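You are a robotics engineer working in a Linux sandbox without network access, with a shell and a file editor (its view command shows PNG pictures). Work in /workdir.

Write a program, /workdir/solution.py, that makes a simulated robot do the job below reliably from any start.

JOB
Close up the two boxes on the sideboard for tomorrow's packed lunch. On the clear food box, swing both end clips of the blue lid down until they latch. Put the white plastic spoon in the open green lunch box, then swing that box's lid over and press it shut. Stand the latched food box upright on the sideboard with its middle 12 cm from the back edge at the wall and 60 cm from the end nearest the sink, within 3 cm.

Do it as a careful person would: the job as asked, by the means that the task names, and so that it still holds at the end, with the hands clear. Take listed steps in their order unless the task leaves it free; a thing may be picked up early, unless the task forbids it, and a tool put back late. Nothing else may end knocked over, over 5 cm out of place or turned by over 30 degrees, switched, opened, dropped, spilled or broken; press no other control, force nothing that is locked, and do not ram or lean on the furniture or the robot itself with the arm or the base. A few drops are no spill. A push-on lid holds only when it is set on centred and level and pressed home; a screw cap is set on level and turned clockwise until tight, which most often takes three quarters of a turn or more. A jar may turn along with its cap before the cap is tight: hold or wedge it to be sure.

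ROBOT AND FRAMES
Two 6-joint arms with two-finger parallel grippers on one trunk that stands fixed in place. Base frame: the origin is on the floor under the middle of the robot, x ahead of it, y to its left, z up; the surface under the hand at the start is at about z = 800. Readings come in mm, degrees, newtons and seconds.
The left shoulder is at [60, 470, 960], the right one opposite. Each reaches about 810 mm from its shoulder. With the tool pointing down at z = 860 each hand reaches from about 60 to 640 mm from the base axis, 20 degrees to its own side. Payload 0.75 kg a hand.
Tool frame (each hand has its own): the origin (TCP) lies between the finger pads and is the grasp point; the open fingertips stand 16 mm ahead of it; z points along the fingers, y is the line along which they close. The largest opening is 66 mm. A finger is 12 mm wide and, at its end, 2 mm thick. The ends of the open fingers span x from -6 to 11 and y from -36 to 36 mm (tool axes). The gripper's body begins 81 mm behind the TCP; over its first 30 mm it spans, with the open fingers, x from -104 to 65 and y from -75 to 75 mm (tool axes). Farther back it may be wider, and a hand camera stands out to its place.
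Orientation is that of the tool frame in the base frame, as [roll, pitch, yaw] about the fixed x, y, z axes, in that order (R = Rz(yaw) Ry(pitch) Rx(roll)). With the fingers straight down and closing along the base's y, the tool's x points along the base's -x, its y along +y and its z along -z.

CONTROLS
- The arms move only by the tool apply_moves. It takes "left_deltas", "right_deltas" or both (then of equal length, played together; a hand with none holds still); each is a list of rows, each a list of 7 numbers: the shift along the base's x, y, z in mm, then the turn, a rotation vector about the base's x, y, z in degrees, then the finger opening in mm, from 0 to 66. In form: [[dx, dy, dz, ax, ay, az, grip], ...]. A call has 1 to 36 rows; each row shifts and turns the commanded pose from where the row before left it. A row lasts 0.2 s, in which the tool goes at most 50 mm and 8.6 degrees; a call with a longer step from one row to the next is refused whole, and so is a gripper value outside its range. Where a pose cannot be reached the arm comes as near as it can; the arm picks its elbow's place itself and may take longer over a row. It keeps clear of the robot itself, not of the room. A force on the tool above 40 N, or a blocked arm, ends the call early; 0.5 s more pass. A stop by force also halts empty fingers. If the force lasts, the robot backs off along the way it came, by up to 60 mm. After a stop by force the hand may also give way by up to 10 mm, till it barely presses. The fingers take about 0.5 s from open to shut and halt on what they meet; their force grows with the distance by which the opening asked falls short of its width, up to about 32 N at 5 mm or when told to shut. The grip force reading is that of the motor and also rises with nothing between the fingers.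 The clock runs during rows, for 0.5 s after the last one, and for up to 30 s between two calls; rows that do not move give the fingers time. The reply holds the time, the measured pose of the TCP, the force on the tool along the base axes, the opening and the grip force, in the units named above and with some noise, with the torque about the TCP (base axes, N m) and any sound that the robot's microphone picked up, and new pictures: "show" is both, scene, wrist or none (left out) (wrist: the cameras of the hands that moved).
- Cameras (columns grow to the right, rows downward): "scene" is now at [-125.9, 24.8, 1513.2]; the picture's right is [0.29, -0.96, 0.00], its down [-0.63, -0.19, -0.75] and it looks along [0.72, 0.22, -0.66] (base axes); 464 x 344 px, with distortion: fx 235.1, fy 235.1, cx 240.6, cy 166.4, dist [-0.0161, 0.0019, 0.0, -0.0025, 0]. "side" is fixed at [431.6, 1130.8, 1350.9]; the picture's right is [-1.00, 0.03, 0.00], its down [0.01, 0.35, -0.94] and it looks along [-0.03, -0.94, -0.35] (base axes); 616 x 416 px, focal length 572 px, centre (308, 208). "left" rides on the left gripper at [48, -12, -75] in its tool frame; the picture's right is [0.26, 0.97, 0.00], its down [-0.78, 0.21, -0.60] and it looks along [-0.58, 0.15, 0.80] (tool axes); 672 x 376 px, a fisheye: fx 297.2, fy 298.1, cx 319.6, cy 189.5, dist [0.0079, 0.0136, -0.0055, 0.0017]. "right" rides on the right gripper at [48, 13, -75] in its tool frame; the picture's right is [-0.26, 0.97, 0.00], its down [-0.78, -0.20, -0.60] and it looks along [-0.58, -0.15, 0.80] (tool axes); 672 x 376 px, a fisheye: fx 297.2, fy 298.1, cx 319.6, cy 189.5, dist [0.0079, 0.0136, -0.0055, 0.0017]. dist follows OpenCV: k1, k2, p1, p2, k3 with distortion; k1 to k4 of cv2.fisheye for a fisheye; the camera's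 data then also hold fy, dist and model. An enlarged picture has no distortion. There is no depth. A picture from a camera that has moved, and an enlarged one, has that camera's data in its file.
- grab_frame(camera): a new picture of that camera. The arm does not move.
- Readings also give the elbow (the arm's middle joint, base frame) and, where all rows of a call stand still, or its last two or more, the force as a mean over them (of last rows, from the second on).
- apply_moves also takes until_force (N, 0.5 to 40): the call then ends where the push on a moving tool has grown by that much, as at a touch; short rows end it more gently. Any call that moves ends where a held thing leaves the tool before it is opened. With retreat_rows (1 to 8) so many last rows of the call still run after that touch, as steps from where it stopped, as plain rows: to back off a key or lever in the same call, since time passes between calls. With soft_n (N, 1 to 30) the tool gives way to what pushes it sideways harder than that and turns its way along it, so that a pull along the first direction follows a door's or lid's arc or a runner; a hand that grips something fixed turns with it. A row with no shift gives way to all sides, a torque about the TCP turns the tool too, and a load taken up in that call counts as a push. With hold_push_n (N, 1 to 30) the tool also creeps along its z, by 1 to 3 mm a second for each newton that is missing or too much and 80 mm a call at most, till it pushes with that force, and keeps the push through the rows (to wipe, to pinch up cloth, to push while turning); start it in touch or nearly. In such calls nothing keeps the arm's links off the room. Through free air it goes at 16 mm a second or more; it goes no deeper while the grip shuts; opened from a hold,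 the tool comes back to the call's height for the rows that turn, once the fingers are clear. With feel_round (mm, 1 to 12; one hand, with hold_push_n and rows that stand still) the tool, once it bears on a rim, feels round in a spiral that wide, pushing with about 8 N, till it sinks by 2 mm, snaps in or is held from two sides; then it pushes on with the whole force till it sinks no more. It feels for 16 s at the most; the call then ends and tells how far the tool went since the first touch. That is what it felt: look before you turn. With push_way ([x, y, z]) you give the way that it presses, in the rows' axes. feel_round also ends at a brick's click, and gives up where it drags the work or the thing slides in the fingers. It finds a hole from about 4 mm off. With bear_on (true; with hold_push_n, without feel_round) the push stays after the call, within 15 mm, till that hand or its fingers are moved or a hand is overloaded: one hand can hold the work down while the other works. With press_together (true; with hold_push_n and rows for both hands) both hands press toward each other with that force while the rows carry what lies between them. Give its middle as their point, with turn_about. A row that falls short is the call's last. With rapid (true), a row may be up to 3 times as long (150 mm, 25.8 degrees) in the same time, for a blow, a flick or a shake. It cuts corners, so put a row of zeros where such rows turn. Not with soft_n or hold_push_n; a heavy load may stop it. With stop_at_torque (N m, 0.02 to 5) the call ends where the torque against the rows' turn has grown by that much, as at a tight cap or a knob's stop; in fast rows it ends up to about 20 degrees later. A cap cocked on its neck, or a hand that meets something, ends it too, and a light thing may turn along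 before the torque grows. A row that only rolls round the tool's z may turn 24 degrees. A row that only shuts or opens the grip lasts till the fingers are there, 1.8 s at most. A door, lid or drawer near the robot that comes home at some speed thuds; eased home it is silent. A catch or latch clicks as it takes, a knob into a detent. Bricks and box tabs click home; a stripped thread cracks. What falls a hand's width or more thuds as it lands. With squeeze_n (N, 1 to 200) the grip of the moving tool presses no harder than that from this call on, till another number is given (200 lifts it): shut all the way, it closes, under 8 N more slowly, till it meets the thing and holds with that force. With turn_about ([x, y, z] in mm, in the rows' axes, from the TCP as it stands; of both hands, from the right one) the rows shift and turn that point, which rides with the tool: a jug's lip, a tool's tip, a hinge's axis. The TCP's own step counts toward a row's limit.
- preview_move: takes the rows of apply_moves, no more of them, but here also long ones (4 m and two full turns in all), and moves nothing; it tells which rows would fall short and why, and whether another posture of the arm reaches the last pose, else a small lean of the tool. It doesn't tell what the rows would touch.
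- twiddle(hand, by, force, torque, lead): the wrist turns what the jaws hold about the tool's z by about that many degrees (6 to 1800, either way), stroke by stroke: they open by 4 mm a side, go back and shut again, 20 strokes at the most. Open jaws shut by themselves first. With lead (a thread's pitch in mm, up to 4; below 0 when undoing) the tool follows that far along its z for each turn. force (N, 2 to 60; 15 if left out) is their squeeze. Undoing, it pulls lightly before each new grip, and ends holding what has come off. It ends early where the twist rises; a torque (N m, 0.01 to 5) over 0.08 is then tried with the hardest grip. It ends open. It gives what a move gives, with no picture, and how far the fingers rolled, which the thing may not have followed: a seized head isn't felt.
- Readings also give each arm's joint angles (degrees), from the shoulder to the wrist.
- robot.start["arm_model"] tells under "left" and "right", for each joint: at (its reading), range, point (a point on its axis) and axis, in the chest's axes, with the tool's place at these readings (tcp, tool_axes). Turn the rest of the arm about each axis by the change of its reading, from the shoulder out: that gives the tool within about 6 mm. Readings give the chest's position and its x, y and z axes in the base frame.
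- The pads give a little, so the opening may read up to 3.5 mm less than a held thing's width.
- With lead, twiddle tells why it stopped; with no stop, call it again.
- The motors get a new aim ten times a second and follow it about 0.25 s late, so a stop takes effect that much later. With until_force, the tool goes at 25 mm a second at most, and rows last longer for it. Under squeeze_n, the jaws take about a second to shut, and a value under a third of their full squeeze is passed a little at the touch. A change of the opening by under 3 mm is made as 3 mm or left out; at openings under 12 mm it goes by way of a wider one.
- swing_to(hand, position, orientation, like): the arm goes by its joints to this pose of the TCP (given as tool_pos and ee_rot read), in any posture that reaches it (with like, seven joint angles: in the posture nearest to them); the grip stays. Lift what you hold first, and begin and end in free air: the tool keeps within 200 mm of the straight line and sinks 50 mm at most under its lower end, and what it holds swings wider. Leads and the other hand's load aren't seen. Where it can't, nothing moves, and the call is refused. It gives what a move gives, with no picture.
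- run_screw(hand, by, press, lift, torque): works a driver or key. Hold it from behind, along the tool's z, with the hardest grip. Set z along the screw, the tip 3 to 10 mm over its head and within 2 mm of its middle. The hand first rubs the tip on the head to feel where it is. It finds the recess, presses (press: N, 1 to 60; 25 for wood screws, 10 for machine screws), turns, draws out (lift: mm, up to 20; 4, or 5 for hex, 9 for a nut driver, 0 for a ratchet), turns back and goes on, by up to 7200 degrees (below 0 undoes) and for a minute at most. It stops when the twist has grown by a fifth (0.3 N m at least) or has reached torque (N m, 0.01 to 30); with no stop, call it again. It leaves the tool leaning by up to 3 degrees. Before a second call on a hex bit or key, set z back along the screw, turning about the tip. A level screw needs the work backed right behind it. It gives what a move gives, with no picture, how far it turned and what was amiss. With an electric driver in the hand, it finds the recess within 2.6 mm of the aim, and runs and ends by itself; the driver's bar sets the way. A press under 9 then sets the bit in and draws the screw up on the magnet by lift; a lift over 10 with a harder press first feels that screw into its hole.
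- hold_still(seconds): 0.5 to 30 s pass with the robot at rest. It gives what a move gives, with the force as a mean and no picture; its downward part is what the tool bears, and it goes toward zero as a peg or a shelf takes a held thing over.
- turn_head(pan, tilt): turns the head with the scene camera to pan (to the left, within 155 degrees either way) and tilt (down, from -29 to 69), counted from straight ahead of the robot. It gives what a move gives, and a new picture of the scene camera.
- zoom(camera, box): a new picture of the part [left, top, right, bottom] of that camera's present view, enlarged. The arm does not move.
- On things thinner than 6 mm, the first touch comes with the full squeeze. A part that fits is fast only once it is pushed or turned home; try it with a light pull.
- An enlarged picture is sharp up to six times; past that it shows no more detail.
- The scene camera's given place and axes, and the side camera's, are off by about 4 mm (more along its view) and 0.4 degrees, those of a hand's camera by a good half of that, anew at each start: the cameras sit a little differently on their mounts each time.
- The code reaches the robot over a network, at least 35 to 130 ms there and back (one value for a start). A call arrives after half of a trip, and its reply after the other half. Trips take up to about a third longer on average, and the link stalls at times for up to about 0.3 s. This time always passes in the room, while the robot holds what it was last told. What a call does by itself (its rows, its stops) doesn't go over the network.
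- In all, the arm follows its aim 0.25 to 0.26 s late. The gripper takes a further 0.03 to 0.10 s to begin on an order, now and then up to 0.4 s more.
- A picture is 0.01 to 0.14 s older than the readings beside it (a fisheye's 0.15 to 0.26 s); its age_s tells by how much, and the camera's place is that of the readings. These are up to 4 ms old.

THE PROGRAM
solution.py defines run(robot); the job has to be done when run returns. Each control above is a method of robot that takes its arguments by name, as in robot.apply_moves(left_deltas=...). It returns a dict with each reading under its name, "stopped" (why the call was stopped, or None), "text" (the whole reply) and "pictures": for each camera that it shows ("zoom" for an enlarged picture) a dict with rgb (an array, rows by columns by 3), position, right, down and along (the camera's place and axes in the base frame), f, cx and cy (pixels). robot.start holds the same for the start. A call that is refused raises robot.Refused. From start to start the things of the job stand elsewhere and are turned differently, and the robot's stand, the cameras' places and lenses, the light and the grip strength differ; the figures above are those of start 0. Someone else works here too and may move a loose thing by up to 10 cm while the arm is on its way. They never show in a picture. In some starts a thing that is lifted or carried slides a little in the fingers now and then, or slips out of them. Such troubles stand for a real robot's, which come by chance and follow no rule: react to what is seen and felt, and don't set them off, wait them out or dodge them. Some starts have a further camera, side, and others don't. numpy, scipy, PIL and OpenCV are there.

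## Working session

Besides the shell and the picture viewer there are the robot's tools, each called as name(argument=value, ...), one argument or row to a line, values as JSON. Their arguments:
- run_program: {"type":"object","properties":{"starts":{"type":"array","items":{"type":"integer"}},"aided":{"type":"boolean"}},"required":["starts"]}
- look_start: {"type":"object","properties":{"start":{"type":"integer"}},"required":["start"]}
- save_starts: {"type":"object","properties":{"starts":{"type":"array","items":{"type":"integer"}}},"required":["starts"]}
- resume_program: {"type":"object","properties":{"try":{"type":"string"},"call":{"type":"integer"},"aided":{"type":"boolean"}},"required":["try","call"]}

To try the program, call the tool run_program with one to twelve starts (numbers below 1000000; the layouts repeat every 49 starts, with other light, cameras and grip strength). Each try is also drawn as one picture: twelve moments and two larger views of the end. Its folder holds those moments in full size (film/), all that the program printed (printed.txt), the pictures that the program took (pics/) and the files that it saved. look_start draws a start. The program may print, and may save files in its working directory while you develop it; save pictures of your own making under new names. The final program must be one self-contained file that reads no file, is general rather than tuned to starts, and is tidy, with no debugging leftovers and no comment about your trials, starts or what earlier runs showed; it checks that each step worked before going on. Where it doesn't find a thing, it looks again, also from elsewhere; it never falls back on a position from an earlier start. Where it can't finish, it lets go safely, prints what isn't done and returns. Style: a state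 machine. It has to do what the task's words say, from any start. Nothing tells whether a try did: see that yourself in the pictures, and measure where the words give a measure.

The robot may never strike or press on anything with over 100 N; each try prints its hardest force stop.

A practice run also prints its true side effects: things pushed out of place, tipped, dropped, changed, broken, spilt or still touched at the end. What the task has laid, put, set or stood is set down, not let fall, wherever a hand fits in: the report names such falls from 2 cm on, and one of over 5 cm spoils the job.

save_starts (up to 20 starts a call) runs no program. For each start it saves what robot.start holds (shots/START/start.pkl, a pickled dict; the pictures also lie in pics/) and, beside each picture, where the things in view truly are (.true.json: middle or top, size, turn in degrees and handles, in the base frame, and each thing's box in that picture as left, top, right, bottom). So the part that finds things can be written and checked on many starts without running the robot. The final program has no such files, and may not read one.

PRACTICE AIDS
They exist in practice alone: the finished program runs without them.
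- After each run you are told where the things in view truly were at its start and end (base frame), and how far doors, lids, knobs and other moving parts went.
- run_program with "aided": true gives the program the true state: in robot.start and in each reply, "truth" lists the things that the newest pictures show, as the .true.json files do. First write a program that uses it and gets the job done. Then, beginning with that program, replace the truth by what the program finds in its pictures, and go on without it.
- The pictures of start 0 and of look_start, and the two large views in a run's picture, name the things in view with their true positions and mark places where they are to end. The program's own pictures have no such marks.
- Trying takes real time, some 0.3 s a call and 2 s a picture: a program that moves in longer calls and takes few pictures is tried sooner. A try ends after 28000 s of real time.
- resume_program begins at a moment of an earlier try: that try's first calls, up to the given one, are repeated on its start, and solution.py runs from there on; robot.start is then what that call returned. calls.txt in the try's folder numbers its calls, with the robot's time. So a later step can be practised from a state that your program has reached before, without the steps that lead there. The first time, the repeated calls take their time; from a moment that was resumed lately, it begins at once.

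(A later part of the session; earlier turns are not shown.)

```bash
cd /workdir && ls && wc -l src/*.py && cat build.sh && cat src/a_kin.py src/b_shapes.py
```

```text
build.sh
exp1.py
exp2.py
fit0.py
fit1.py
grip0.py
lib.py
mont.py
old
pics
runs
shots
solution.py
src
start0
t1.py
t2.py
t3.py
t4.py
t5.py
t6.py
t7.py
t8.py
tab.py
tab2.py
  111 src/a_kin.py
  152 src/b_shapes.py
   49 src/c_cam.py
  140 src/d_see.py
   84 src/d_zroom.py
  133 src/e_arm.py
  244 src/f_plan.py
  274 src/g_job.py
   39 src/rec.py
 1226 total
#!/bin/bash
cd /workdir
cat src/[a-y]_*.py > solution.py
if [ "$1" != final ]; then cat src/rec.py >> solution.py; echo "run=recorded(run)" >> solution.py; [ -n "$2" ] && cat $2 >> solution.py; fi
python3 -c "import ast;ast.parse(open('solution.py').read())"
"""Latch the food box, pack the spoon, shut the lunch box and stand the food box in its place.

Lengths are in mm and angles in degrees, in the robot's base frame unless said otherwise.
"""
from copy import copy
from dataclasses import dataclass
from itertools import product

import cv2
import numpy as np
from scipy.ndimage import binary_fill_holes, distance_transform_edt, map_coordinates
from scipy.optimize import least_squares
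from scipy.spatial.transform import Rotation

TOP = 800.0                                 # height of the sideboard
FROM_WALL, FROM_SINK_END = 120.0, 600.0     # where the food box is to stand
UP = np.array([0.0, 0.0, 1.0])


class Retry(Exception):
    """A step has not worked; the things are to be looked at again."""


# ---------------------------------------------------------------- geometry and kinematics

def unit(v):
    return v / np.linalg.norm(v, axis=-1, keepdims=True)


def wrap(angle):
    return (angle + 180) % 360 - 180


def turn(axis, angle):
    """Rotation matrices about x (0), y (1) or z (2)."""
    a = np.radians(np.asarray(angle, float))
    i, j = (axis + 1) % 3, (axis + 2) % 3
    R = np.zeros(a.shape + (3, 3))
    R[..., axis, axis] = 1
    R[..., i, i] = R[..., j, j] = np.cos(a)
    R[..., j, i] = np.sin(a)
    R[..., i, j] = -np.sin(a)
    return R


def from_vector(v):
    return Rotation.from_rotvec(np.radians(v)).as_matrix()


def to_vector(R):
    return np.degrees(Rotation.from_matrix(R).as_rotvec())


def transposed(R):
    return np.swapaxes(R, -1, -2)


def turned(R, v):
    return (R @ np.asarray(v, float)[..., None])[..., 0]


def xyz(x, y, z):
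    return np.stack(np.broadcast_arrays(x, y, z), -1).astype(float)


def grid(*values):
    """All combinations of the values, one array for each kind."""
    return np.array(list(product(*values)), float).T


def pointing(azimuth, tilt, roll=0.0):
    """The tool pointing down, its tip swung out by tilt toward azimuth; at roll 0 the camera hangs below."""
    return turn(2, azimuth) @ turn(1, 180 - np.asarray(tilt)) @ turn(2, roll)


SHOULDER = {"left": np.array([60.0, 470.0, 960.0]), "right": np.array([60.0, -470.0, 960.0])}
UPPER_ARM, FOREARM, HAND = 305.85, 300.0, 199.7
# Joints: base, upper arm from the vertical, elbow, forearm roll, wrist bend, tool roll.
# The limits keep off the stretched elbow and the straight wrist.
JOINT_LOW = np.array([-120.0, -60, 17, -115, 17, -170])
JOINT_HIGH = np.array([120.0, 80, 150, 115, 120, 170])
JOINT_PLAY = np.array([0.17, 0.85, 0.46, 0.2, 0.2, 0.2])     # how far friction lets each joint trail


def forward(hand, q):
    """Elbow, wrist, TCP and tool axes for joint angles."""
    upper = turn(2, q[..., 0]) @ turn(1, q[..., 1])
    fore = upper @ turn(1, q[..., 2])
    R = fore @ turn(2, q[..., 3]) @ turn(1, q[..., 4]) @ turn(2, q[..., 5])
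    elbow = SHOULDER[hand] + UPPER_ARM * upper[..., 2]
    wrist = elbow + FOREARM * fore[..., 2]
    return elbow, wrist, wrist + HAND * R[..., 2], R


def inverse(hand, p, R):
    """Joint angles for tool poses; a pose out of reach gives a straight elbow."""
    w = p - HAND * R[..., 2] - SHOULDER[hand]
    out, span = np.hypot(w[..., 0], w[..., 1]), np.linalg.norm(w, axis=-1)
    elbow = np.arccos(np.clip((span ** 2 - UPPER_ARM ** 2 - FOREARM ** 2) / (2 * UPPER_ARM * FOREARM), -1, 1))
    lean = np.arctan2(out, w[..., 2]) - np.arctan2(FOREARM * np.sin(elbow), UPPER_ARM + FOREARM * np.cos(elbow))
    base = np.arctan2(w[..., 1], w[..., 0])
    M = transposed(turn(2, np.degrees(base)) @ turn(1, np.degrees(lean + elbow))) @ R
    wrist = (np.arctan2(M[..., 1, 2], M[..., 0, 2]), np.arccos(np.clip(M[..., 2, 2], -1, 1)),
             np.arctan2(M[..., 2, 1], -M[..., 2, 0]))
    return np.degrees(np.stack([base, lean, elbow, *wrist], -1))


def joint_slack(q):
    """Degrees left to the nearest joint limit."""
    return np.minimum(q - JOINT_LOW, JOINT_HIGH - q).min(-1)


# ---------------------------------------------------------------- shapes

def block(xs, ys, zs):
    return grid(xs, ys, zs).T


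def ring(half_x, half_y, radius, z):
    """Points round a level rectangle with rounded corners."""
    a = np.radians(np.concatenate([np.linspace(0, 90, 6) + k for k in (0, 90, 180, 270)]))
    sx, sy = np.repeat([1, -1, -1, 1], 6), np.repeat([1, 1, -1, -1], 6)
    return xyz(sx * (half_x - radius) + radius * np.cos(a), sy * (half_y - radius) + radius * np.sin(a), z)


def slab_distance(points, half_x, half_y, radius, low, high):
    """Signed distance to an upright box with rounded corners."""
    flat = np.abs(points[..., :2]) - [half_x - radius, half_y - radius]
    side = np.linalg.norm(np.maximum(flat, 0), axis=-1) + np.minimum(flat.max(-1), 0) - radius
    level = np.maximum(low - points[..., 2], points[..., 2] - high)
    return np.hypot(np.maximum(side, 0), np.maximum(level, 0)) + np.minimum(np.maximum(side, level), 0)


def hand_parts(gap):
    """Convex parts of a gripper in its tool frame: fingers and their slides first, then the body."""
    finger = np.vstack([block((-3, 9), (0, 2.5), (16,)), block((-18, 26), (0, 22), (-44,))]) + [0, gap / 2, 0]
    slide = block((-18, 26), (-5, 22), (-84, -44)) + [0, gap / 2, 0]
    return [finger, finger * [1, -1, 1], slide, slide * [1, -1, 1],
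            block((-22, 32), (-75, 75), (-108, -81)), block((-108, -56), (-23, 23), (-140, -82)),
            block((36, 65), (-22, 22), (-98, -72)), block((-30, 30), (-30, 30), (-200, -108))]


def hand_points(gap):
    """Points over the gripper's surface; each part is a frustum on four lower and four upper corners."""
    points = []
    for part in hand_parts(gap):
        corners = part[np.lexsort((part[:, 1], part[:, 0], part[:, 2]))].reshape(2, 2, 2, 3)
        counts = np.ceil(np.ptp(part, axis=0)[[2, 0, 1]] / (11 if part[:, 2].max() > 0 else 24)).astype(int)
        t = grid(*(np.linspace(0, 1, n + 1) for n in counts)).T
        t = t[((t == 0) | (t == 1)).any(1)]
        weights = np.stack([1 - t, t], -1)
        points.append(np.einsum("ni,nj,nk,ijkd->nd", weights[:, 0], weights[:, 1], weights[:, 2], corners))
    return np.vstack(points)


def arm_parts(arm):
    """Convex parts of a whole arm as it stands, the fingers first."""
    elbow, wrist = forward(arm.name, arm.q)[:2]
    bulk = block((-42, 42), (-42, 42), (-42, 55))
    links = [np.vstack([a + bulk, b + bulk]) for a, b in ((wrist, elbow), (elbow, SHOULDER[arm.name]))]
    return [part @ arm.R.T + arm.p for part in hand_parts(arm.gap)] + links


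class Thing:
    """A thing on the sideboard; its state is x, y, yaw and the angles of its hinges."""

    def __init__(self, state):
        self.state = np.array(state, float)
        self.origin = np.array([*self.state[:2], TOP])
        self.yaw, self.angles = self.state[2], self.state[3:]
        self.R = turn(2, self.yaw)

    def world(self, points):
        return np.asarray(points, float) @ self.R.T + self.origin

    def local(self, points):
        return (points - self.origin) @ self.R

    def parts(self):
        return [self.world(part) for part in self.shape()]


class FoodBox(Thing):
    """Its x runs from clip to clip; the outline that is looked for is that of the blue lid."""

    name = "food box"
    guesses = [(yaw, a, a) for yaw in range(0, 180, 15) for a in (100, 0)]
    limits, least_overlap = (0, 100), 0.88
    HINGE, CLIP, LID_TOP = np.array([86.5, 0, 63]), 22.5, 68.0
    LID = np.vstack([ring(84.5, 49, 27.5, 50.8), ring(84.5, 49, 27.5, 65.5), ring(81.5, 46, 24.5, LID_TOP)])

    def shape(self):
        clips = [block((-1, 1), (-25.5, 25.5), (-self.CLIP, 1)) @ turn(1, -a).T + self.HINGE for a in self.angles]
        return [self.LID, clips[0] * [-1, 1, 1], clips[1]]

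    def distance(self, points):
        local = self.local(points)
        reach = self.HINGE[0] + self.CLIP * np.sin(np.radians(min(self.angles.max(), 90)))
        return np.minimum(slab_distance(local, 85, 50, 28, 0, 68), slab_distance(local, reach, 25, 1, 50, 67))

    @staticmethod
    def mask(rgb):
        return colour_mask(rgb, 2)


class LunchBox(Thing):
    """Its x runs along the hinge, which lies on its +y side."""

    name = "lunch box"
    guesses = [(yaw, a) for yaw in range(0, 360, 15) for a in (105, 70, 0)]
    limits, least_overlap = (0, 105), 0.88
    HINGE, RIM, LID_TOP = np.array([0, 72.0, 43]), 43.0, 71.5
    TRAY = np.vstack([ring(105, 69, 24, RIM), ring(98.7, 62.9, 24, 5), ring(95.7, 59.9, 21, 0)])
    LID = np.vstack([ring(105, 69, 24, RIM), ring(101.9, 65.8, 24, 66.2), ring(92, 56, 14, LID_TOP)])
    TAB = block((-27, 27), (-74, -67), (46, 52))
    KNUCKLE = block((-75, 75), (64, 77), (40, 47))

    def swung(self, points, angle):
        """Points of the shut lid, carried along to where it is open by an angle."""
        return turned(turn(0, -np.asarray(angle)), points - self.HINGE) + self.HINGE

    def shape(self):
        return [self.TRAY, self.KNUCKLE, self.swung(self.LID, self.angles[0]), self.swung(self.TAB, self.angles[0])]

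    def tray_distance(self, points):
        local = self.local(points)
        return np.maximum(slab_distance(local, 105, 69, 24, 0, self.RIM), -slab_distance(local, 98, 62, 22, -50, 500))

    def lid_distance(self, points, angle):
        local = (self.local(points) - self.HINGE) @ turn(0, -angle) + self.HINGE
        shell = np.maximum(slab_distance(local, 101, 65, 20, 46, 68) - 3, -slab_distance(local, 101, 65, 22, -500, 68))
        return np.minimum(shell, slab_distance(local + [0, 70, 0], 27, 4, 1, 43, 52))

    def distance(self, points):
        return np.minimum(self.tray_distance(points), self.lid_distance(points, self.angles[0]))

    @staticmethod
    def mask(rgb):
        return colour_mask(rgb, 1)


class Spoon(Thing):
    """Its x runs from the handle to the bowl."""

    name = "spoon"
    guesses = [(yaw,) for yaw in range(0, 360, 8)]
    limits, least_overlap = (0, 0), 0.72
    ROUND = np.radians(np.arange(0, 360, 20))
    BOWL = np.vstack([xyz(52 + 27.5 * np.cos(ROUND), 17.2 * np.sin(ROUND), 9.5 + np.cos(ROUND)), xyz(52, [-6, 6], 1)])
    WAIST = block((-20,), (-4.7, 4.7), (6, 8))
    HANDLE = np.vstack([block((-78.5,), (-3, 3), (0, 2)), block((-73,), (-6.8, 6.8), (0, 2)), WAIST])
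    NECK = np.vstack([WAIST, block((29,), (-3, 3), (9.5, 11.5))])

    def shape(self):
        return [self.BOWL, self.HANDLE, self.NECK]

    def distance(self, points):
        return slab_distance(self.local(points), 79, 14, 12, 0, 12)

    @staticmethod
    def mask(rgb):
        return white_mask(rgb)
```

```bash
cd /workdir && cat src/e_arm.py src/g_job.py
```

```text
# ---------------------------------------------------------------- moving the arms

class Arm:
    """One arm: its readings, and the rows that take it along a path in spite of its joints' friction."""

    def __init__(self, name, reply):
        self.name = name
        self.grip = 66.0
        self.lag = np.zeros(6)
        self.error = np.zeros(6)
        self.read(reply)
        self.aim = self.q

    def read(self, reply):
        self.p = np.array(reply[f"{self.name}_tool_pos"], float)
        self.R = Rotation.from_euler("xyz", reply[f"{self.name}_ee_rot"], degrees=True).as_matrix()
        self.q = inverse(self.name, self.p, self.R)
        self.gap = reply[f"{self.name}_finger_gap"]
        self.force = np.array(reply[f"{self.name}_force"], float)

    def command(self, pose):
        """The reading at which the hand truly has a pose, by the error that its camera last showed."""
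        return pose[0] - self.error[:3], from_vector(self.error[3:]).T @ pose[1]

    def line(self, poses, step):
        """Joint angles, one set a row, along straight lines from the present aim through the poses."""
        p0, R0 = forward(self.name, self.aim)[2:]
        path = []
        for p, R in poses:
            swing = to_vector(R @ R0.T)
            n = int(np.ceil(max(np.linalg.norm(p - p0) / step, np.linalg.norm(swing) / 5, 0.1)))
            t = np.arange(1, n + 1)[:, None] / n
            path.extend(inverse(self.name, p0 + t * (p - p0), from_vector(t * swing) @ R0))
            p0, R0 = p, R
        return path

    def sweep(self, postures):
        """Joint angles, one set a row, from the present aim through the postures."""
        q0, path = self.aim, []
        for q in postures:
            p, R = forward(self.name, np.linspace(q0, q, 13))[2:]
            shift = np.linalg.norm(np.diff(p, axis=0), axis=1).max()
            swing = np.linalg.norm(to_vector(R[1:] @ transposed(R[:-1])), axis=1).max()
            n = int(np.ceil(12 * max(shift / 32, swing / 6.5, np.abs(q - q0).max() / 90, 0.01)))
            path.extend(np.linspace(q0, q, n + 1)[1:])
            q0 = q
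        return path

    def rows(self, path):
        """The rows for a path; each joint's command runs ahead of it by its play."""
        p0, R0 = forward(self.name, self.aim + self.lag)[2:]
        rows, anchor = [], self.aim.copy()
        for q in path:
            moving = np.abs(q - anchor) > 0.08
            self.lag = np.where(moving, JOINT_PLAY * np.sign(q - anchor), self.lag)
            anchor = np.where(moving, q, anchor)
            p, R = forward(self.name, q + self.lag)[2:]
            shift, swing = p - p0, to_vector(R @ R0.T)
            n = int(max(np.linalg.norm(shift) / 49, np.linalg.norm(swing) / 8.5)) + 1
            rows += [[*(shift / n).tolist(), *(swing / n).tolist(), self.grip]] * n
            p0, R0, self.aim = p, R, q
        return rows

    def still(self):
        return [0.0] * 6 + [self.grip]


class Body:
    """The robot's controls, with the newest readings and what the microphone has picked up."""

    def __init__(self, robot):
        self.robot = robot
        self.arms = {name: Arm(name, robot.start) for name in SHOULDER}
        self.clicks = 0

    def call(self, control, **arguments):
        reply = getattr(self.robot, control)(**arguments)
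        if "left_tool_pos" in reply:
            for arm in self.arms.values():
                arm.read(reply)
        self.clicks += sum(line.count("click") for line in reply["text"].splitlines() if "heard" in line)
        return reply

    def follow(self, paths, loaded=False, rest=2, **options):
        """Play joint paths on one arm or both; tells whether they ran to their end.

        An arm that is loaded stands off its aim, so its readings do not replace the aim.
        """
        rows = {arm: arm.rows(path) for arm, path in paths.items()}
        count = max(map(len, rows.values())) + rest
        rows = {arm: some + [arm.still()] * (count - len(some)) for arm, some in rows.items()}
        for first in range(0, count, 36):
            deltas = {f"{arm.name}_deltas": some[first:first + 36] for arm, some in rows.items()}
            reply = self.call("apply_moves", **deltas, **options)
            reset = "is now the measured one" in reply["text"]
            if reply["stopped"] or reset:
                break
        for arm in paths:
            if reset:
                arm.lag = JOINT_PLAY * [0, 1, 1, 0, 0, 0]
            if reset or reply["stopped"] or not loaded:
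                arm.aim = arm.q
        return not reply["stopped"]

    def move(self, arm, *poses, step=20.0, **options):
        return self.follow({arm: arm.line(poses, step)}, **options)

    def settle(self, targets, tolerance=1.5):
        """Correct arms in free air until they read the poses asked for."""
        for _ in range(3):
            off = {arm: arm.line([pose], 20) for arm, pose in targets.items()
                   if np.linalg.norm(arm.p - pose[0]) > tolerance}
            if not off or not self.follow(off):
                return

    def grip(self, arm, opening, **options):
        arm.grip = float(opening)
        self.call("apply_moves", **{f"{arm.name}_deltas": [arm.still()] * 3}, **options)

    def picture(self, camera):
        return Camera(self.call("grab_frame", camera=camera)["pictures"][camera])

    def enlarged(self, camera, view, points):
        """An enlarged picture round some points, given the camera's whole view."""
        height, width = view.rgb.shape[:2]
        pixels = view.project(points)
        middle = (pixels.min(0) + pixels.max(0)) / 2
        size = np.array([width, height]) * np.clip(1.2 * (np.ptp(pixels, axis=0) / [width, height]).max(), 1 / 6, 1)
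        corner = np.clip(middle - size / 2, 0, [width, height] - size)
        box = [int(v) for v in (*corner, *(corner + size))]
        return Camera(self.call("zoom", camera=camera, box=box)["pictures"]["zoom"])


# ---------------------------------------------------------------- the job

PARKED = {hand: (xyz(265, 1.02 * at[1], 1040), pointing(0, 0)) for hand, at in SHOULDER.items()}


def note(*words):
    print(*words)


class Job:
    """The state machine. Each state looks first, then either hands over or does its work and comes round again."""

    def __init__(self, robot):
        self.body = Body(robot)
        self.arms = self.body.arms
        self.room = self.food = self.lunch = self.spoon = None
        self.held = None
        self.lid_angles = ()
        self.latched = 0
        self.packed = self.shut = False

    # ------------------------------------------------------------ looking

    def blockers(self, camera, kind=None):
        """The arms, and the boxes that stand nearer to a camera than the thing of this kind."""
        parts = [part for arm in self.arms.values() for part in arm_parts(arm)]
        things = sorted((thing for thing in (self.food, self.lunch, self.spoon) if thing),
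                        key=lambda thing: np.linalg.norm(thing.origin - camera.position))
        for thing in things if kind in map(type, things) else ():
            if type(thing) is kind:
                break
            parts += thing.parts()
        return parts

    def locate(self, kind, known, view):
        """Find a thing in the scene camera's view and measure it in an enlarged picture."""
        for yaw in ([known.yaw] if known and kind is LunchBox else []) + [None]:
            blockers = self.blockers(view)
            for guess in search(kind, view, blockers, yaw)[:1]:
                close = self.body.enlarged("scene", view, np.vstack(guess.parts()))
                sight = Sight(close, kind.mask(close.rgb), self.blockers(view, kind))
                thing = fitted(guess, sight)
                overlap, shown = sight.match(thing.parts())
                note("seen", kind.name, thing.state, "%.2f %.2f" % (overlap, shown))
                if overlap > kind.least_overlap and shown > 0.4:
                    return thing
        raise Retry(f"the {kind.name} is not to be seen")

    def look(self, spoon=False):
        self.park()
        view = self.body.picture("scene")
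        self.food = self.locate(FoodBox, self.food, view)
        self.lunch = self.locate(LunchBox, self.lunch, view)
        self.lid_angles = ()
        if spoon:
            self.spoon = self.locate(Spoon, self.spoon, view)
        return view

    def hand_error(self, arm, thing):
        """How far a hand truly stands off its reading, as shift and turn, from its own camera's view of a thing."""
        camera = self.body.picture(arm.name)
        other = [part for each in self.arms.values() if each is not arm for part in arm_parts(each)]
        held = [] if self.held is None else [self.held @ arm.R.T + arm.p]
        sight = Sight(camera, thing.mask(camera.rgb), arm_parts(arm)[:4] + other + held)
        parts = thing.parts()

        def model(error):
            return [(part - arm.p - error[:3]) @ from_vector(error[3:]) + arm.p for part in parts]

        error = sight.fit(model, arm.error, np.array([12.0, 12, 12, 3, 3, 3]))
        overlap, shown = sight.match(model(error))
        note("align", arm.name, thing.name, error, "%.2f %.2f" % (overlap, shown), arm.q.round())
        if overlap < thing.least_overlap - 0.05 or np.linalg.norm(error[:3]) > 35:
            raise Retry(f"the {thing.name} is not where it was")
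        arm.error = error
        return camera.corrected(arm.p, error)

    # ------------------------------------------------------------ moving

    def planner(self):
        return Planner(self.room, self.food, self.lunch)

    def travel(self, goals):
        """Take arms through free air to poses."""
        lids = [LunchBox([*self.lunch.state[:3], angle]) for angle in self.lid_angles]
        paths = {}
        for arm, pose in goals.items():
            points = hand_points(arm.grip) if self.held is None else np.vstack([hand_points(8), self.held])
            paths[arm] = arm.sweep(self.planner().route(arm.name, arm.q, inverse(arm.name, *pose), points, lids))
            arm.error = np.zeros(6)
        if not self.body.follow(paths):
            raise Retry("an arm was stopped on its way")

    def park(self):
        away = {arm: PARKED[hand] for hand, arm in self.arms.items() if np.linalg.norm(arm.p - PARKED[hand][0]) > 40}
        if away and self.room:
            self.travel(away)
        elif away:
            self.body.follow({arm: arm.line([(xyz(215, arm.p[1], min(arm.p[2], 1070)), arm.R), pose], 30)
                              for arm, pose in away.items()})

    def approach(self, thing, opening, *plans):
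        """Bring hands to their plans' first poses, as their cameras see them against a thing."""
        arms = [self.arms[plan.hand] for plan in plans]
        for arm in arms:
            arm.grip = float(opening)
        self.travel({arm: plan.poses[0] for arm, plan in zip(arms, plans)})
        for _ in range(2):
            self.body.settle({arm: arm.command(plan.poses[0]) for arm, plan in zip(arms, plans)}, 3)
            for arm in arms:
                self.hand_error(arm, thing)
        return arms

    # ------------------------------------------------------------ states

    def survey(self):
        self.park()
        self.body.call("turn_head", pan=7, tilt=45)
        view = self.look(spoon=True)
        things = [self.food, self.lunch, self.spoon]
        room = Room.find(view, things, self.blockers(view))
        if room is None:
            raise Retry("the sideboard's edges are not to be seen")
        close = self.body.enlarged("scene", view, room.world(block((-400, 0), (-720, 0), (0,))))
        room = Room.find(close, things, self.blockers(view)) or room
        room.map_clutter(view, things, self.blockers(view))
        self.room = room
        note("room", room.state, room.goal())
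        return self.latch_clips

    def slide_food_box(self, goal):
        planner = self.planner()
        way = planner.food_way(goal)
        plan = way and best_of(planner.food_drag(hand, way) for hand in SHOULDER)
        if not plan:
            raise Retry("the food box cannot be slid there")
        arm, = self.approach(self.food, 50, plan)
        first, *others = [arm.command(pose) for pose in plan.poses[1:-1]]
        self.body.move(arm, (first[0] + 4 * UP, first[1]))
        bear = dict(hold_push_n=7, push_way=[0, 0, -1])
        self.body.follow({arm: []}, rest=7, **bear)
        self.body.move(arm, *[(p + (arm.p - first[0]) * UP, R) for p, R in others], step=8, **bear)
        self.food = FoodBox([*goal[:2], *self.food.state[2:]])
        self.body.move(arm, (arm.p + 55 * UP, arm.R))

    def latch_clips(self):
        self.look()
        if self.latched >= 2:
            return self.pack_spoon
        plans = self.planner().clips()
        if not plans or min(plan.score for plan in plans) < 24:
            place = self.planner().latching_place()
            note("make room", place - self.food.origin)
            if np.linalg.norm(place - self.food.origin) > 10:
                self.slide_food_box(place)
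                return self.latch_clips
        arms = self.approach(self.food, 0, *plans)
        poses = {arm: [arm.command(pose) for pose in plan.poses] for arm, plan in zip(arms, plans)}
        for stage in (1, 2):
            self.body.follow({arm: arm.line([poses[arm][stage]], 10) for arm in arms})
            self.body.settle({arm: poses[arm][stage] for arm in arms})
        clicks = self.body.clicks
        self.body.follow({arm: arm.line([poses[arm][3]], 4) for arm in arms}, loaded=True)
        for force in (15, 22, 30):
            self.body.follow({arm: [] for arm in arms}, rest=12, hold_push_n=force, press_together=True)
            if self.latched + self.body.clicks - clicks >= 2:
                break
        self.latched += self.body.clicks - clicks
        self.body.follow({arm: arm.line([(arm.p + (poses[arm][2][0] - poses[arm][3][0]) * 2, arm.R), poses[arm][0]], 12)
                          for arm in arms})
        return self.latch_clips

    def pack_spoon(self):
        if self.packed:
            return self.swing_lid
        self.look(spoon=True)
        pick, grasp = self.planner().spoon_move(self.spoon)
        if not pick:
            raise Retry("the spoon cannot be brought into the lunch box")
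        arm, = self.approach(self.spoon, 28, pick)
        over, (p, R) = map(arm.command, pick.poses)
        self.body.move(arm, (p + 12 * UP, R))
        self.body.settle({arm: (p + 12 * UP, R)})
        self.body.move(arm, (p - 3 * UP, R), step=5, loaded=True)
        self.body.grip(arm, 0)
        self.body.move(arm, over, step=12)
        if arm.gap < 1.5:
            raise Retry("the fingers have missed the spoon")
        self.held = (np.vstack(self.spoon.parts()) - pick.poses[1][0]) @ pick.poses[1][1]
        put = self.planner().spoon_put(arm.name, grasp)
        self.approach(self.lunch, 0, put)
        if arm.gap < 1.5:
            raise Retry("the spoon has slipped from the fingers")
        over, low, down = map(arm.command, put.poses)
        self.body.move(arm, low, step=12)
        self.body.settle({arm: low})
        self.body.move(arm, down, step=8, loaded=True)
        self.body.grip(arm, 20)
        self.held = None
        self.body.move(arm, low, over, step=12)
        camera = self.hand_error(arm, self.lunch)
        self.packed = True
        return self.pack_spoon

    def swing_lid(self):
        self.look()
        angle = self.lunch.angles[0]
        if angle < 15:
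            return self.press_lid
        planner = self.planner()
        push = best_of(planner.lid_push(hand) for hand in SHOULDER)
        pinch = best_of(planner.lid_pinch(hand) for hand in SHOULDER) if not push or push.score < 15 else None
        if pinch and (angle > 90 or not push):
            arm, = self.approach(self.lunch, 36, pinch)
            over, at, *arc, back = map(arm.command, pinch.poses)
            self.body.settle({arm: over})
            self.body.move(arm, at, step=12)
            self.body.settle({arm: at})
            self.body.grip(arm, 0, squeeze_n=3)
            self.body.move(arm, *[(p + 3 * UP, R) for p, R in arc], step=7)
            self.body.grip(arm, 36, squeeze_n=200)
            self.body.move(arm, back, step=12)
        elif push:
            arm, = self.approach(self.lunch, 0, push)
            over, behind, *sweep, back = map(arm.command, push.poses)
            self.body.move(arm, behind, step=12)
            self.body.settle({arm: behind})
            self.body.move(arm, *sweep, back, step=8)
        else:
            raise Retry("the lunch box's lid is out of reach")
        self.lid_angles = np.linspace(0, angle, 6)
        return self.swing_lid

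    def press_lid(self):
        if self.shut:
            return self.stand_food_box
        plan = best_of(self.planner().lid_press(hand) for hand in SHOULDER)
        arm, = self.approach(self.lunch, 0, plan)
        over, near, _ = map(arm.command, plan.poses)
        self.body.move(arm, near)
        self.body.settle({arm: near})
        clicks = self.body.clicks
        for force in (12, 20, 30):
            self.body.follow({arm: []}, rest=12, hold_push_n=force, push_way=[0, 0, -1])
            if self.body.clicks > clicks:
                self.shut = True
                break
        self.body.move(arm, over)
        return self.swing_lid

    def stand_food_box(self):
        self.look()
        goal = self.room.goal()
        note("off", goal - self.food.origin)
        if np.linalg.norm(goal - self.food.origin) < 10:
            return None
        self.slide_food_box(goal)
        return self.stand_food_box

    def run(self):
        state, turns = self.survey, 0
        while state and turns < 16:
            turns += 1
            note("==", state.__name__)
            try:
                state = state()
            except Retry as trouble:
                note("RETRY", trouble)
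                return


def run(robot):
    Job(robot).run()
```

```bash
cd /workdir && cat src/f_plan.py src/rec.py
```

```text
# ---------------------------------------------------------------- planning

TIP = np.array([3.0, 0, 16])                # middle of the fingers' ends, in the tool frame
WHOLE_HAND, BEHIND_TIPS, BEHIND_FINGERS = 100, -25, -63     # what must keep clear: all short of this tool z
FOREARM_RADII = np.array([34, 34, 34, 34, 34, 26, 26, 26, 26, 30, 45, 45])     # from the wrist to the elbow


@dataclass
class Plan:
    """Tool poses for one hand; it first stops at the first of them to look."""
    hand: str
    poses: list
    score: float
    clearance: float


def over_top(points):
    return points[..., 2] - TOP


def clearance(hand, q, points, obstacles):
    """Least distance of an arm from obstacles, each a distance function and how much of the hand it counts for."""
    elbow, wrist, p, R = forward(hand, q)
    links = np.moveaxis(np.linspace(wrist, elbow, len(FOREARM_RADII)), 0, -2)
    cloud = points @ transposed(R) + p[..., None, :]
    return np.minimum.reduce([np.minimum(distance(cloud[..., points[:, 2] < reach, :]).min(-1),
                                         (distance(links) - FOREARM_RADII).min(-1)) for distance, reach in obstacles])


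def choose(hand, p, R, cost, gap, obstacles, least=6.0, ample=22.0):
    """The best of many candidates, each a row of poses; obstacles has a list for each pose, or None."""
    R = np.broadcast_to(R if R.ndim == 4 else R[:, None], p.shape + (3,))
    q = inverse(hand, p, R)
    slack = joint_slack(q).min(1)
    merit = np.minimum(slack, 16) - cost
    points = hand_points(gap)
    corners = np.vstack([part[[0, 3, 5, 6]] for part in hand_parts(gap)])

    def best_among(batch, cloud, to_beat):
        free = np.full(len(batch), ample)
        for stage in reversed([k for k, some in enumerate(obstacles) if some]):
            if len(batch):
                free = np.minimum(free, clearance(hand, q[batch, stage], cloud, obstacles[stage]))
            keep = (free >= least) & (merit[batch] + free > to_beat)
            batch, free = batch[keep], free[keep]
        return sorted(zip(merit[batch] + free, free, batch), reverse=True)

    order, best = np.flatnonzero(slack > 2), (-np.inf, 0, None)
    order = order[np.argsort(-merit[order])]
    for first in range(0, len(order), 1500):
        if merit[order[first]] + ample <= best[0]:
            break
        hopeful = best_among(order[first:first + 1500], corners, best[0])
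        for at in range(0, min(len(hopeful), 300), 30):
            batch = np.array([k for bound, _, k in hopeful[at:at + 30] if bound > best[0]], int)
            best = (best_among(batch, points, best[0]) or [best])[0]
    score, free, k = best
    return None if k is None else Plan(hand, list(zip(p[k], R[k])), score, free)


def best_of(plans):
    return max((plan for plan in plans if plan), key=lambda plan: plan.score, default=None)


def azimuth(v):
    return np.degrees(np.arctan2(v[..., 1], v[..., 0]))


def tool_at(R, tool_point, *places):
    """TCP positions that bring a point of the tool to each of the places in turn."""
    return np.stack([place - turned(R, tool_point) for place in places], 1)


def lowest_tip(R):
    """The lower edge of the fingers' ends, in the tool frame."""
    return TIP - 6 * xyz(np.clip(4 * R[..., 2, 0], -1, 1), 0, 0)


class Planner:
    """Finds hand poses and ways among the things as they were last seen."""

    def __init__(self, room, food, lunch):
        self.room, self.food, self.lunch = room, food, lunch
        self.random = np.random.default_rng(0)

    def obstacles(self, food=WHOLE_HAND, lunch=WHOLE_HAND, top=WHOLE_HAND):
        every = [(self.room.distance, WHOLE_HAND), (over_top, top), (self.food.distance, food), (self.lunch.distance, lunch)]
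        return [(distance, reach) for distance, reach in every if reach is not None]

    def route(self, hand, start, goal, points, extra=()):
        """Postures that lead from start to goal with as much room as can be had."""
        obstacles = self.obstacles() + [(thing.distance, WHOLE_HAND) for thing in extra]
        ends = clearance(hand, np.array([start, goal]), points, obstacles)

        def shortfall(postures):
            q = np.vstack([np.linspace(a, b, int(np.abs(b - a)[:3].max() / 2 + np.abs(b - a)[3:].max() / 8) + 2)
                           for a, b in zip([start, *postures], postures)])
            gone = np.r_[0, np.cumsum(np.linalg.norm(np.diff(forward(hand, q)[2], axis=0), axis=1))]
            wanted = np.minimum(30, np.minimum(ends[0] + gone / 5, ends[1] + (gone[-1] - gone) / 5) - 3)
            return max((wanted - clearance(hand, q, points, obstacles)).max(), 0), gone[-1]

        ways = [(*shortfall([goal]), [goal])]
        for attempt in range(300):
            if min(way[0] for way in ways) == 0 and (attempt == 0 or attempt > 30):
                break
            vias = []
            for share in ([self.random.uniform(0.2, 0.8)], [0.9], [0.1], [0.1, 0.9])[attempt % 4]:
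                p, R = forward(hand, start + share * (goal - start))[2:]
                back = self.random.uniform(0, 90) * R[:, 2] * self.random.integers(2)
                vias.append(inverse(hand, p - back + self.random.normal([-30, 0, 45], [50, 50, 40]), R))
            if joint_slack(np.array(vias)).min() > 0:
                ways.append((*shortfall([*vias, goal]), [*vias, goal]))
        missing, _, postures = min(ways, key=lambda way: 100 * way[0] + way[1])
        if missing > 15:
            raise Retry(f"the {hand} arm has no free way")
        return postures

    def clip(self, hand, end):
        """Shut fingers come down on the clip at one end (+1 or -1) and then push it toward the box."""
        swing, tilt, roll = grid(range(-50, 51, 5), range(30, 61, 5), range(-90, 91, 30))
        R = pointing(self.food.yaw + 90 + 90 * end + swing, tilt, roll)
        places = [self.food.world([end * out, 0, z]) for out, z in ((104, 105), (100, 72), (100, 44), (88, 44))]
        cost = (swing / 16) ** 2 + np.abs(tilt - 45) / 3 + np.abs(roll) / 25
        near = self.obstacles(food=BEHIND_TIPS, top=BEHIND_TIPS)
        return choose(hand, tool_at(R, 2 * TIP - lowest_tip(R), *places), R, cost, 0, [self.obstacles(), near, near, near])

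    def clips(self):
        left_end = 1 if self.food.R[1, 0] > 0 else -1
        plans = [self.clip("left", left_end), self.clip("right", -left_end)]
        return plans if all(plans) else None

    def latching_place(self):
        """The nearest place for the food box at which both hands get at its clips well."""
        best = (-np.inf, self.food.origin)
        for shift in sorted(xyz(*grid(range(-120, 31, 30), range(-120, 121, 30)), 0), key=np.linalg.norm):
            place, cost = self.food.origin + shift, np.linalg.norm(shift) / 12
            if 30 - cost < best[0]:
                break
            if self.room.local(place)[0] > 90 - Room.DEPTH and (not shift.any() or self.food_way(place)):
                plans = Planner(self.room, FoodBox([*place[:2], *self.food.state[2:]]), self.lunch).clips()
                if plans and (worth := min(30, *(plan.score for plan in plans)) - cost) > best[0]:
                    best = (worth, place)
        return best[1]

    def spoon_pick(self, hand, spoon, grasp):
        """Poses over the spoon and at it; a grasp is a place along it and the tool's axes in its frame."""
        along, axes = grasp
        lean = np.array([0.0, -8, 8, -16, 16])
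        R = turn(0, lean) @ axes
        p = spoon.world(xyz(along - 8 * axes[0, 2] / axes[2, 2], 0, np.abs(lean) / 6) - turned(R, lowest_tip(R)))
        R = spoon.R @ R
        cost = np.abs(lean) / 3 + abs(along - 10) / 8 + 7 * abs(axes[0, 2])
        return choose(hand, np.stack([p - 55 * R[..., 2], p], 1), R, cost, 24, [self.obstacles(top=BEHIND_TIPS)] * 2, ample=18)

    def spoon_put(self, hand, grasp):
        """Poses over the lunch box and down in it, where the spoon or the fingers meet its floor."""
        along, axes = grasp
        x, y, skew, way, lean, pitch = grid((-8, 0, 8), range(-36, 13, 12), range(-30, 31, 10), (0, 180),
                                            range(-32, 33, 8), (-12, -6, 0, 6, 12))
        lay = turn(2, skew + way) @ turn(1, pitch) @ turn(0, lean)
        tips = np.array([along - 8 * axes[0, 2] / axes[2, 2], 0, 0])
        held = turned(lay[:, None], np.vstack([Spoon.BOWL, Spoon.HANDLE, tips]))
        middle = xyz(x, y, 2 - held[..., 2].min(1))
        margin = -slab_distance(held + middle[:, None], 98, 62, 22, -99, 99).max(1)
        cost = np.abs(lean) / 5 + np.abs(pitch) / 2 + 0.7 * np.maximum(18 - margin, 0)
        p = self.lunch.world(middle + turned(lay, tips - axes @ lowest_tip(axes)))
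        p, fit = np.stack([p + 65 * UP, p + 30 * UP, p], 1), margin > 7
        return choose(hand, p[fit], self.lunch.R @ lay[fit] @ axes, cost[fit], 20, [self.obstacles(top=BEHIND_TIPS)] * 3, ample=18)

    def spoon_move(self, spoon):
        """The grasp that suits both ends of the spoon's way best, with the plan for taking it."""
        grasps = [(along, pointing(*angles)) for along, *angles in grid((10, -20, -45), (0, 180), range(0, 51, 10), (0, 180)).T]
        picks = [(plan, grasp) for grasp in grasps for hand in SHOULDER if (plan := self.spoon_pick(hand, spoon, grasp))]
        best = (-np.inf, None, None)
        for pick, grasp in sorted(picks, key=lambda pair: -pair[0].score):
            put = pick.score > best[0] and self.spoon_put(pick.hand, grasp)
            if put and min(pick.score, put.score + 3) > best[0]:
                best = (min(pick.score, put.score + 3), pick, grasp)
        return best[1:]

    def lid_obstacles(self, angles, reach):
        lids = [(lambda points, a=a: self.lunch.lid_distance(points, a), reach) for a in angles]
        return self.obstacles(lunch=None) + [(self.lunch.tray_distance, WHOLE_HAND)] + lids

    def lid_push(self, hand):
        """Shut fingers get behind the open lid and push it over till it falls."""
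        box, angle = self.lunch, self.lunch.angles[0]
        x, y, off, swing, tilt, roll = grid((-70, -35, 0, 35, 70), (-47, -35, -15), (20, 35, 50, 65, 80), range(-75, 76, 15),
                                            range(15, 76, 10), (0, 90, -90, 180))
        R = pointing(azimuth(box.origin - SHOULDER[hand]) + swing, tilt, roll)
        facing = R[..., 2] @ box.R @ turn(0, -angle) @ -UP
        cost = 12 * np.maximum(0.4 - facing, 0) + off / 15 + np.abs(x) / 35 + np.abs(y + 32) / 5 + np.abs(roll) / 60
        touch = box.swung(xyz(x, y, box.LID_TOP), angle)
        angles = np.linspace(angle, max(min(angle - 25, 55), 10), 4)
        ahead = [(box.LID_TOP - box.RIM - (touch[:, 2] - box.RIM) * np.cos(a)) / np.sin(a) for a in np.radians(angles)]
        path = [box.world(xyz(x, box.HINGE[1] + dy, touch[:, 2])) for dy in (ahead[0] + off, *ahead)]
        swept = [self.lid_obstacles([a, a - 12, a - 24], BEHIND_FINGERS) for a in angles]
        obstacles = [self.obstacles(), self.obstacles(), *swept, self.lid_obstacles(angles[-1:], WHOLE_HAND)]
        p = tool_at(R, TIP, path[0] - 35 * R[..., 2] + 20 * UP, *path, path[-1] - 25 * R[..., 2] + 50 * UP)
        fit = facing > -0.7
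        return choose(hand, p[fit], R[fit], cost[fit], 0, obstacles, least=9)

    def lid_pinch(self, hand):
        """The fingers take the open lid by a side wall and bring it forward, for a lid with no room behind it."""
        box, angle = self.lunch, self.lunch.angles[0]
        x, y, tilt, rise, roll = grid((-103, 103), (-25, -10, 5, 20), range(25, 81, 5), (0, 9, 18, 27), (0, 180))
        shares = np.array([0, 0, 1, 2, 3, 3]) / 3
        R = np.stack([pointing(box.yaw + 90, tilt + rise * share, roll) for share in shares], 1)
        arc = np.stack([box.world(box.swung(xyz(x, y, box.RIM + 13), angle - 27 * share)) for share in shares], 1)
        p = arc - turned(R, TIP) - R[..., 2] * np.array([55, 0, 0, 0, 0, 55])[:, None]
        obstacles = [self.lid_obstacles([angle - 27 * share], WHOLE_HAND) for share in shares]
        return choose(hand, p, R, (27 - rise) / 5 + (y + 25) / 15, 36, obstacles, least=4, ample=9)

    def lid_press(self, hand):
        """Shut fingers come down on the lowered lid, near its catch but over the box's foot."""
        x, swing, tilt = grid((-25, 0, 25), range(-45, 46, 15), range(0, 61, 5))
        R = pointing(azimuth(self.lunch.origin - SHOULDER[hand]) + swing, tilt)
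        place = self.lunch.world(xyz(x, -44, self.lunch.LID_TOP))
        cost = np.abs(x) / 12 + np.abs(swing) / 10 + np.abs(tilt - 15) / 6
        return choose(hand, tool_at(R, lowest_tip(R), place + 70 * UP, place + 10 * UP, place - 10 * UP), R, cost, 0,
                      [self.obstacles(), self.obstacles(lunch=BEHIND_TIPS), None])

    def food_way(self, goal):
        """Places through which the food box can slide to a goal."""
        start, others = self.food.origin, [self.lunch.distance, self.room.distance]
        rim = self.food.world(ring(90, 50, 28, 40)) - start
        ways = [[start, goal]] + [[start, start + (goal - start) * share, goal] for share in ([1, 0, 0], [0, 1, 0])]

        def room(way):
            places = np.vstack([np.linspace(a, b, 12)[2:] for a, b in zip(way, way[1:])])
            return min(20, *(distance(places[:, None] + rim).min() for distance in others))
        way = max(ways, key=room)
        return way if room(way) > 0 else None

    def food_drag(self, hand, way):
        """The open fingertips bear on the food box's lid and slide it along a way."""
        swing, tilt = grid(range(-60, 61, 10), range(0, 61, 5))
        R = pointing(azimuth(way[-1] - SHOULDER[hand]) + swing, tilt)
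        tops = [place + self.food.LID_TOP * UP for place in way]
        cost = np.abs(R[:, :, 1] @ self.food.R[:, 1]) * 6 + np.abs(swing) / 20 + np.abs(tilt - 20) / 6
        return choose(hand, tool_at(R, lowest_tip(R), tops[0] + 60 * UP, *tops, tops[-1] + 45 * UP), R, cost, 50,
                      [self.obstacles(food=None)] * (len(way) + 2))


import pickle, sys, traceback
class Recorder:
    def __init__(s, robot):
        s.robot=robot; s.start=robot.start; s.Refused=robot.Refused; s.log=[(('start',{}),dict(robot.start))]; s.T={}; s.n=0; s.take(robot.start); s.verbose=True
    def take(s,r):
        for t in r.get('truth',[]) or []:
            if t['name']=='lid' and t['size'][0]<100: continue
            s.T[t['name']]=t
    def state(s):
        T=s.T; o=''
        for n,k in(('food box','F'),('lunch box','L'),('plastic spoon','S')):
            if n in T: o+=' %s%s y%d t%s'%(k,[int(x) for x in T[n]['centre']],T[n]['yaw'],T[n]['tilt'])
        for n,k in(('left food box clip','c'),('right food box clip','c'),('lunch box lid','LL')):
            if n in T: o+=' %s%s'%(k,T[n]['now'])
        return o.replace(', ',',')
    def __getattr__(s,name):
        f=getattr(s.robot,name)
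        def g(**kw):
            s.n+=1; r=f(**kw); s.take(r); s.log.append(((name,kw),dict(r)))
            if name in('apply_moves','hold_still'):
                o='#%d t%.0f'%(s.n,r['t'])
                for h in('left','right'):
                    if h+'_deltas' in kw: o+=' %s%d %s F%s g%.0f'%(h[0],len(kw[h+'_deltas']),[round(x) for x in r[h+'_tool_pos']],[round(x) for x in r[h+'_force']],r[h+'_finger_gap'])
                print(o.replace(', ',','),*[f'{k}={v}' for k,v in kw.items() if 'deltas' not in k],'|'+s.state())
                for line in r['text'].split('\n'):
                    if line.strip() and not line.startswith(('left_','right_','t:','chest','head','left joints','right joints','stops so far')): print('   !',line[:200])
            else: print('#%d'%s.n,name,kw)
            return r
        return g
def recorded(main):
    def run(robot):
        out=sys.stdout; sys.stdout=open('out.txt','w',buffering=1); R=Recorder(robot)
        np.set_printoptions(suppress=True,precision=1,linewidth=200)
        try: main(R)
        except Exception: traceback.print_exc(file=sys.stdout); print(traceback.format_exc()[-600:],file=out)
        finally:
            pickle.dump(R.log,open('log.pkl','wb')); sys.stdout=out
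    return run
```

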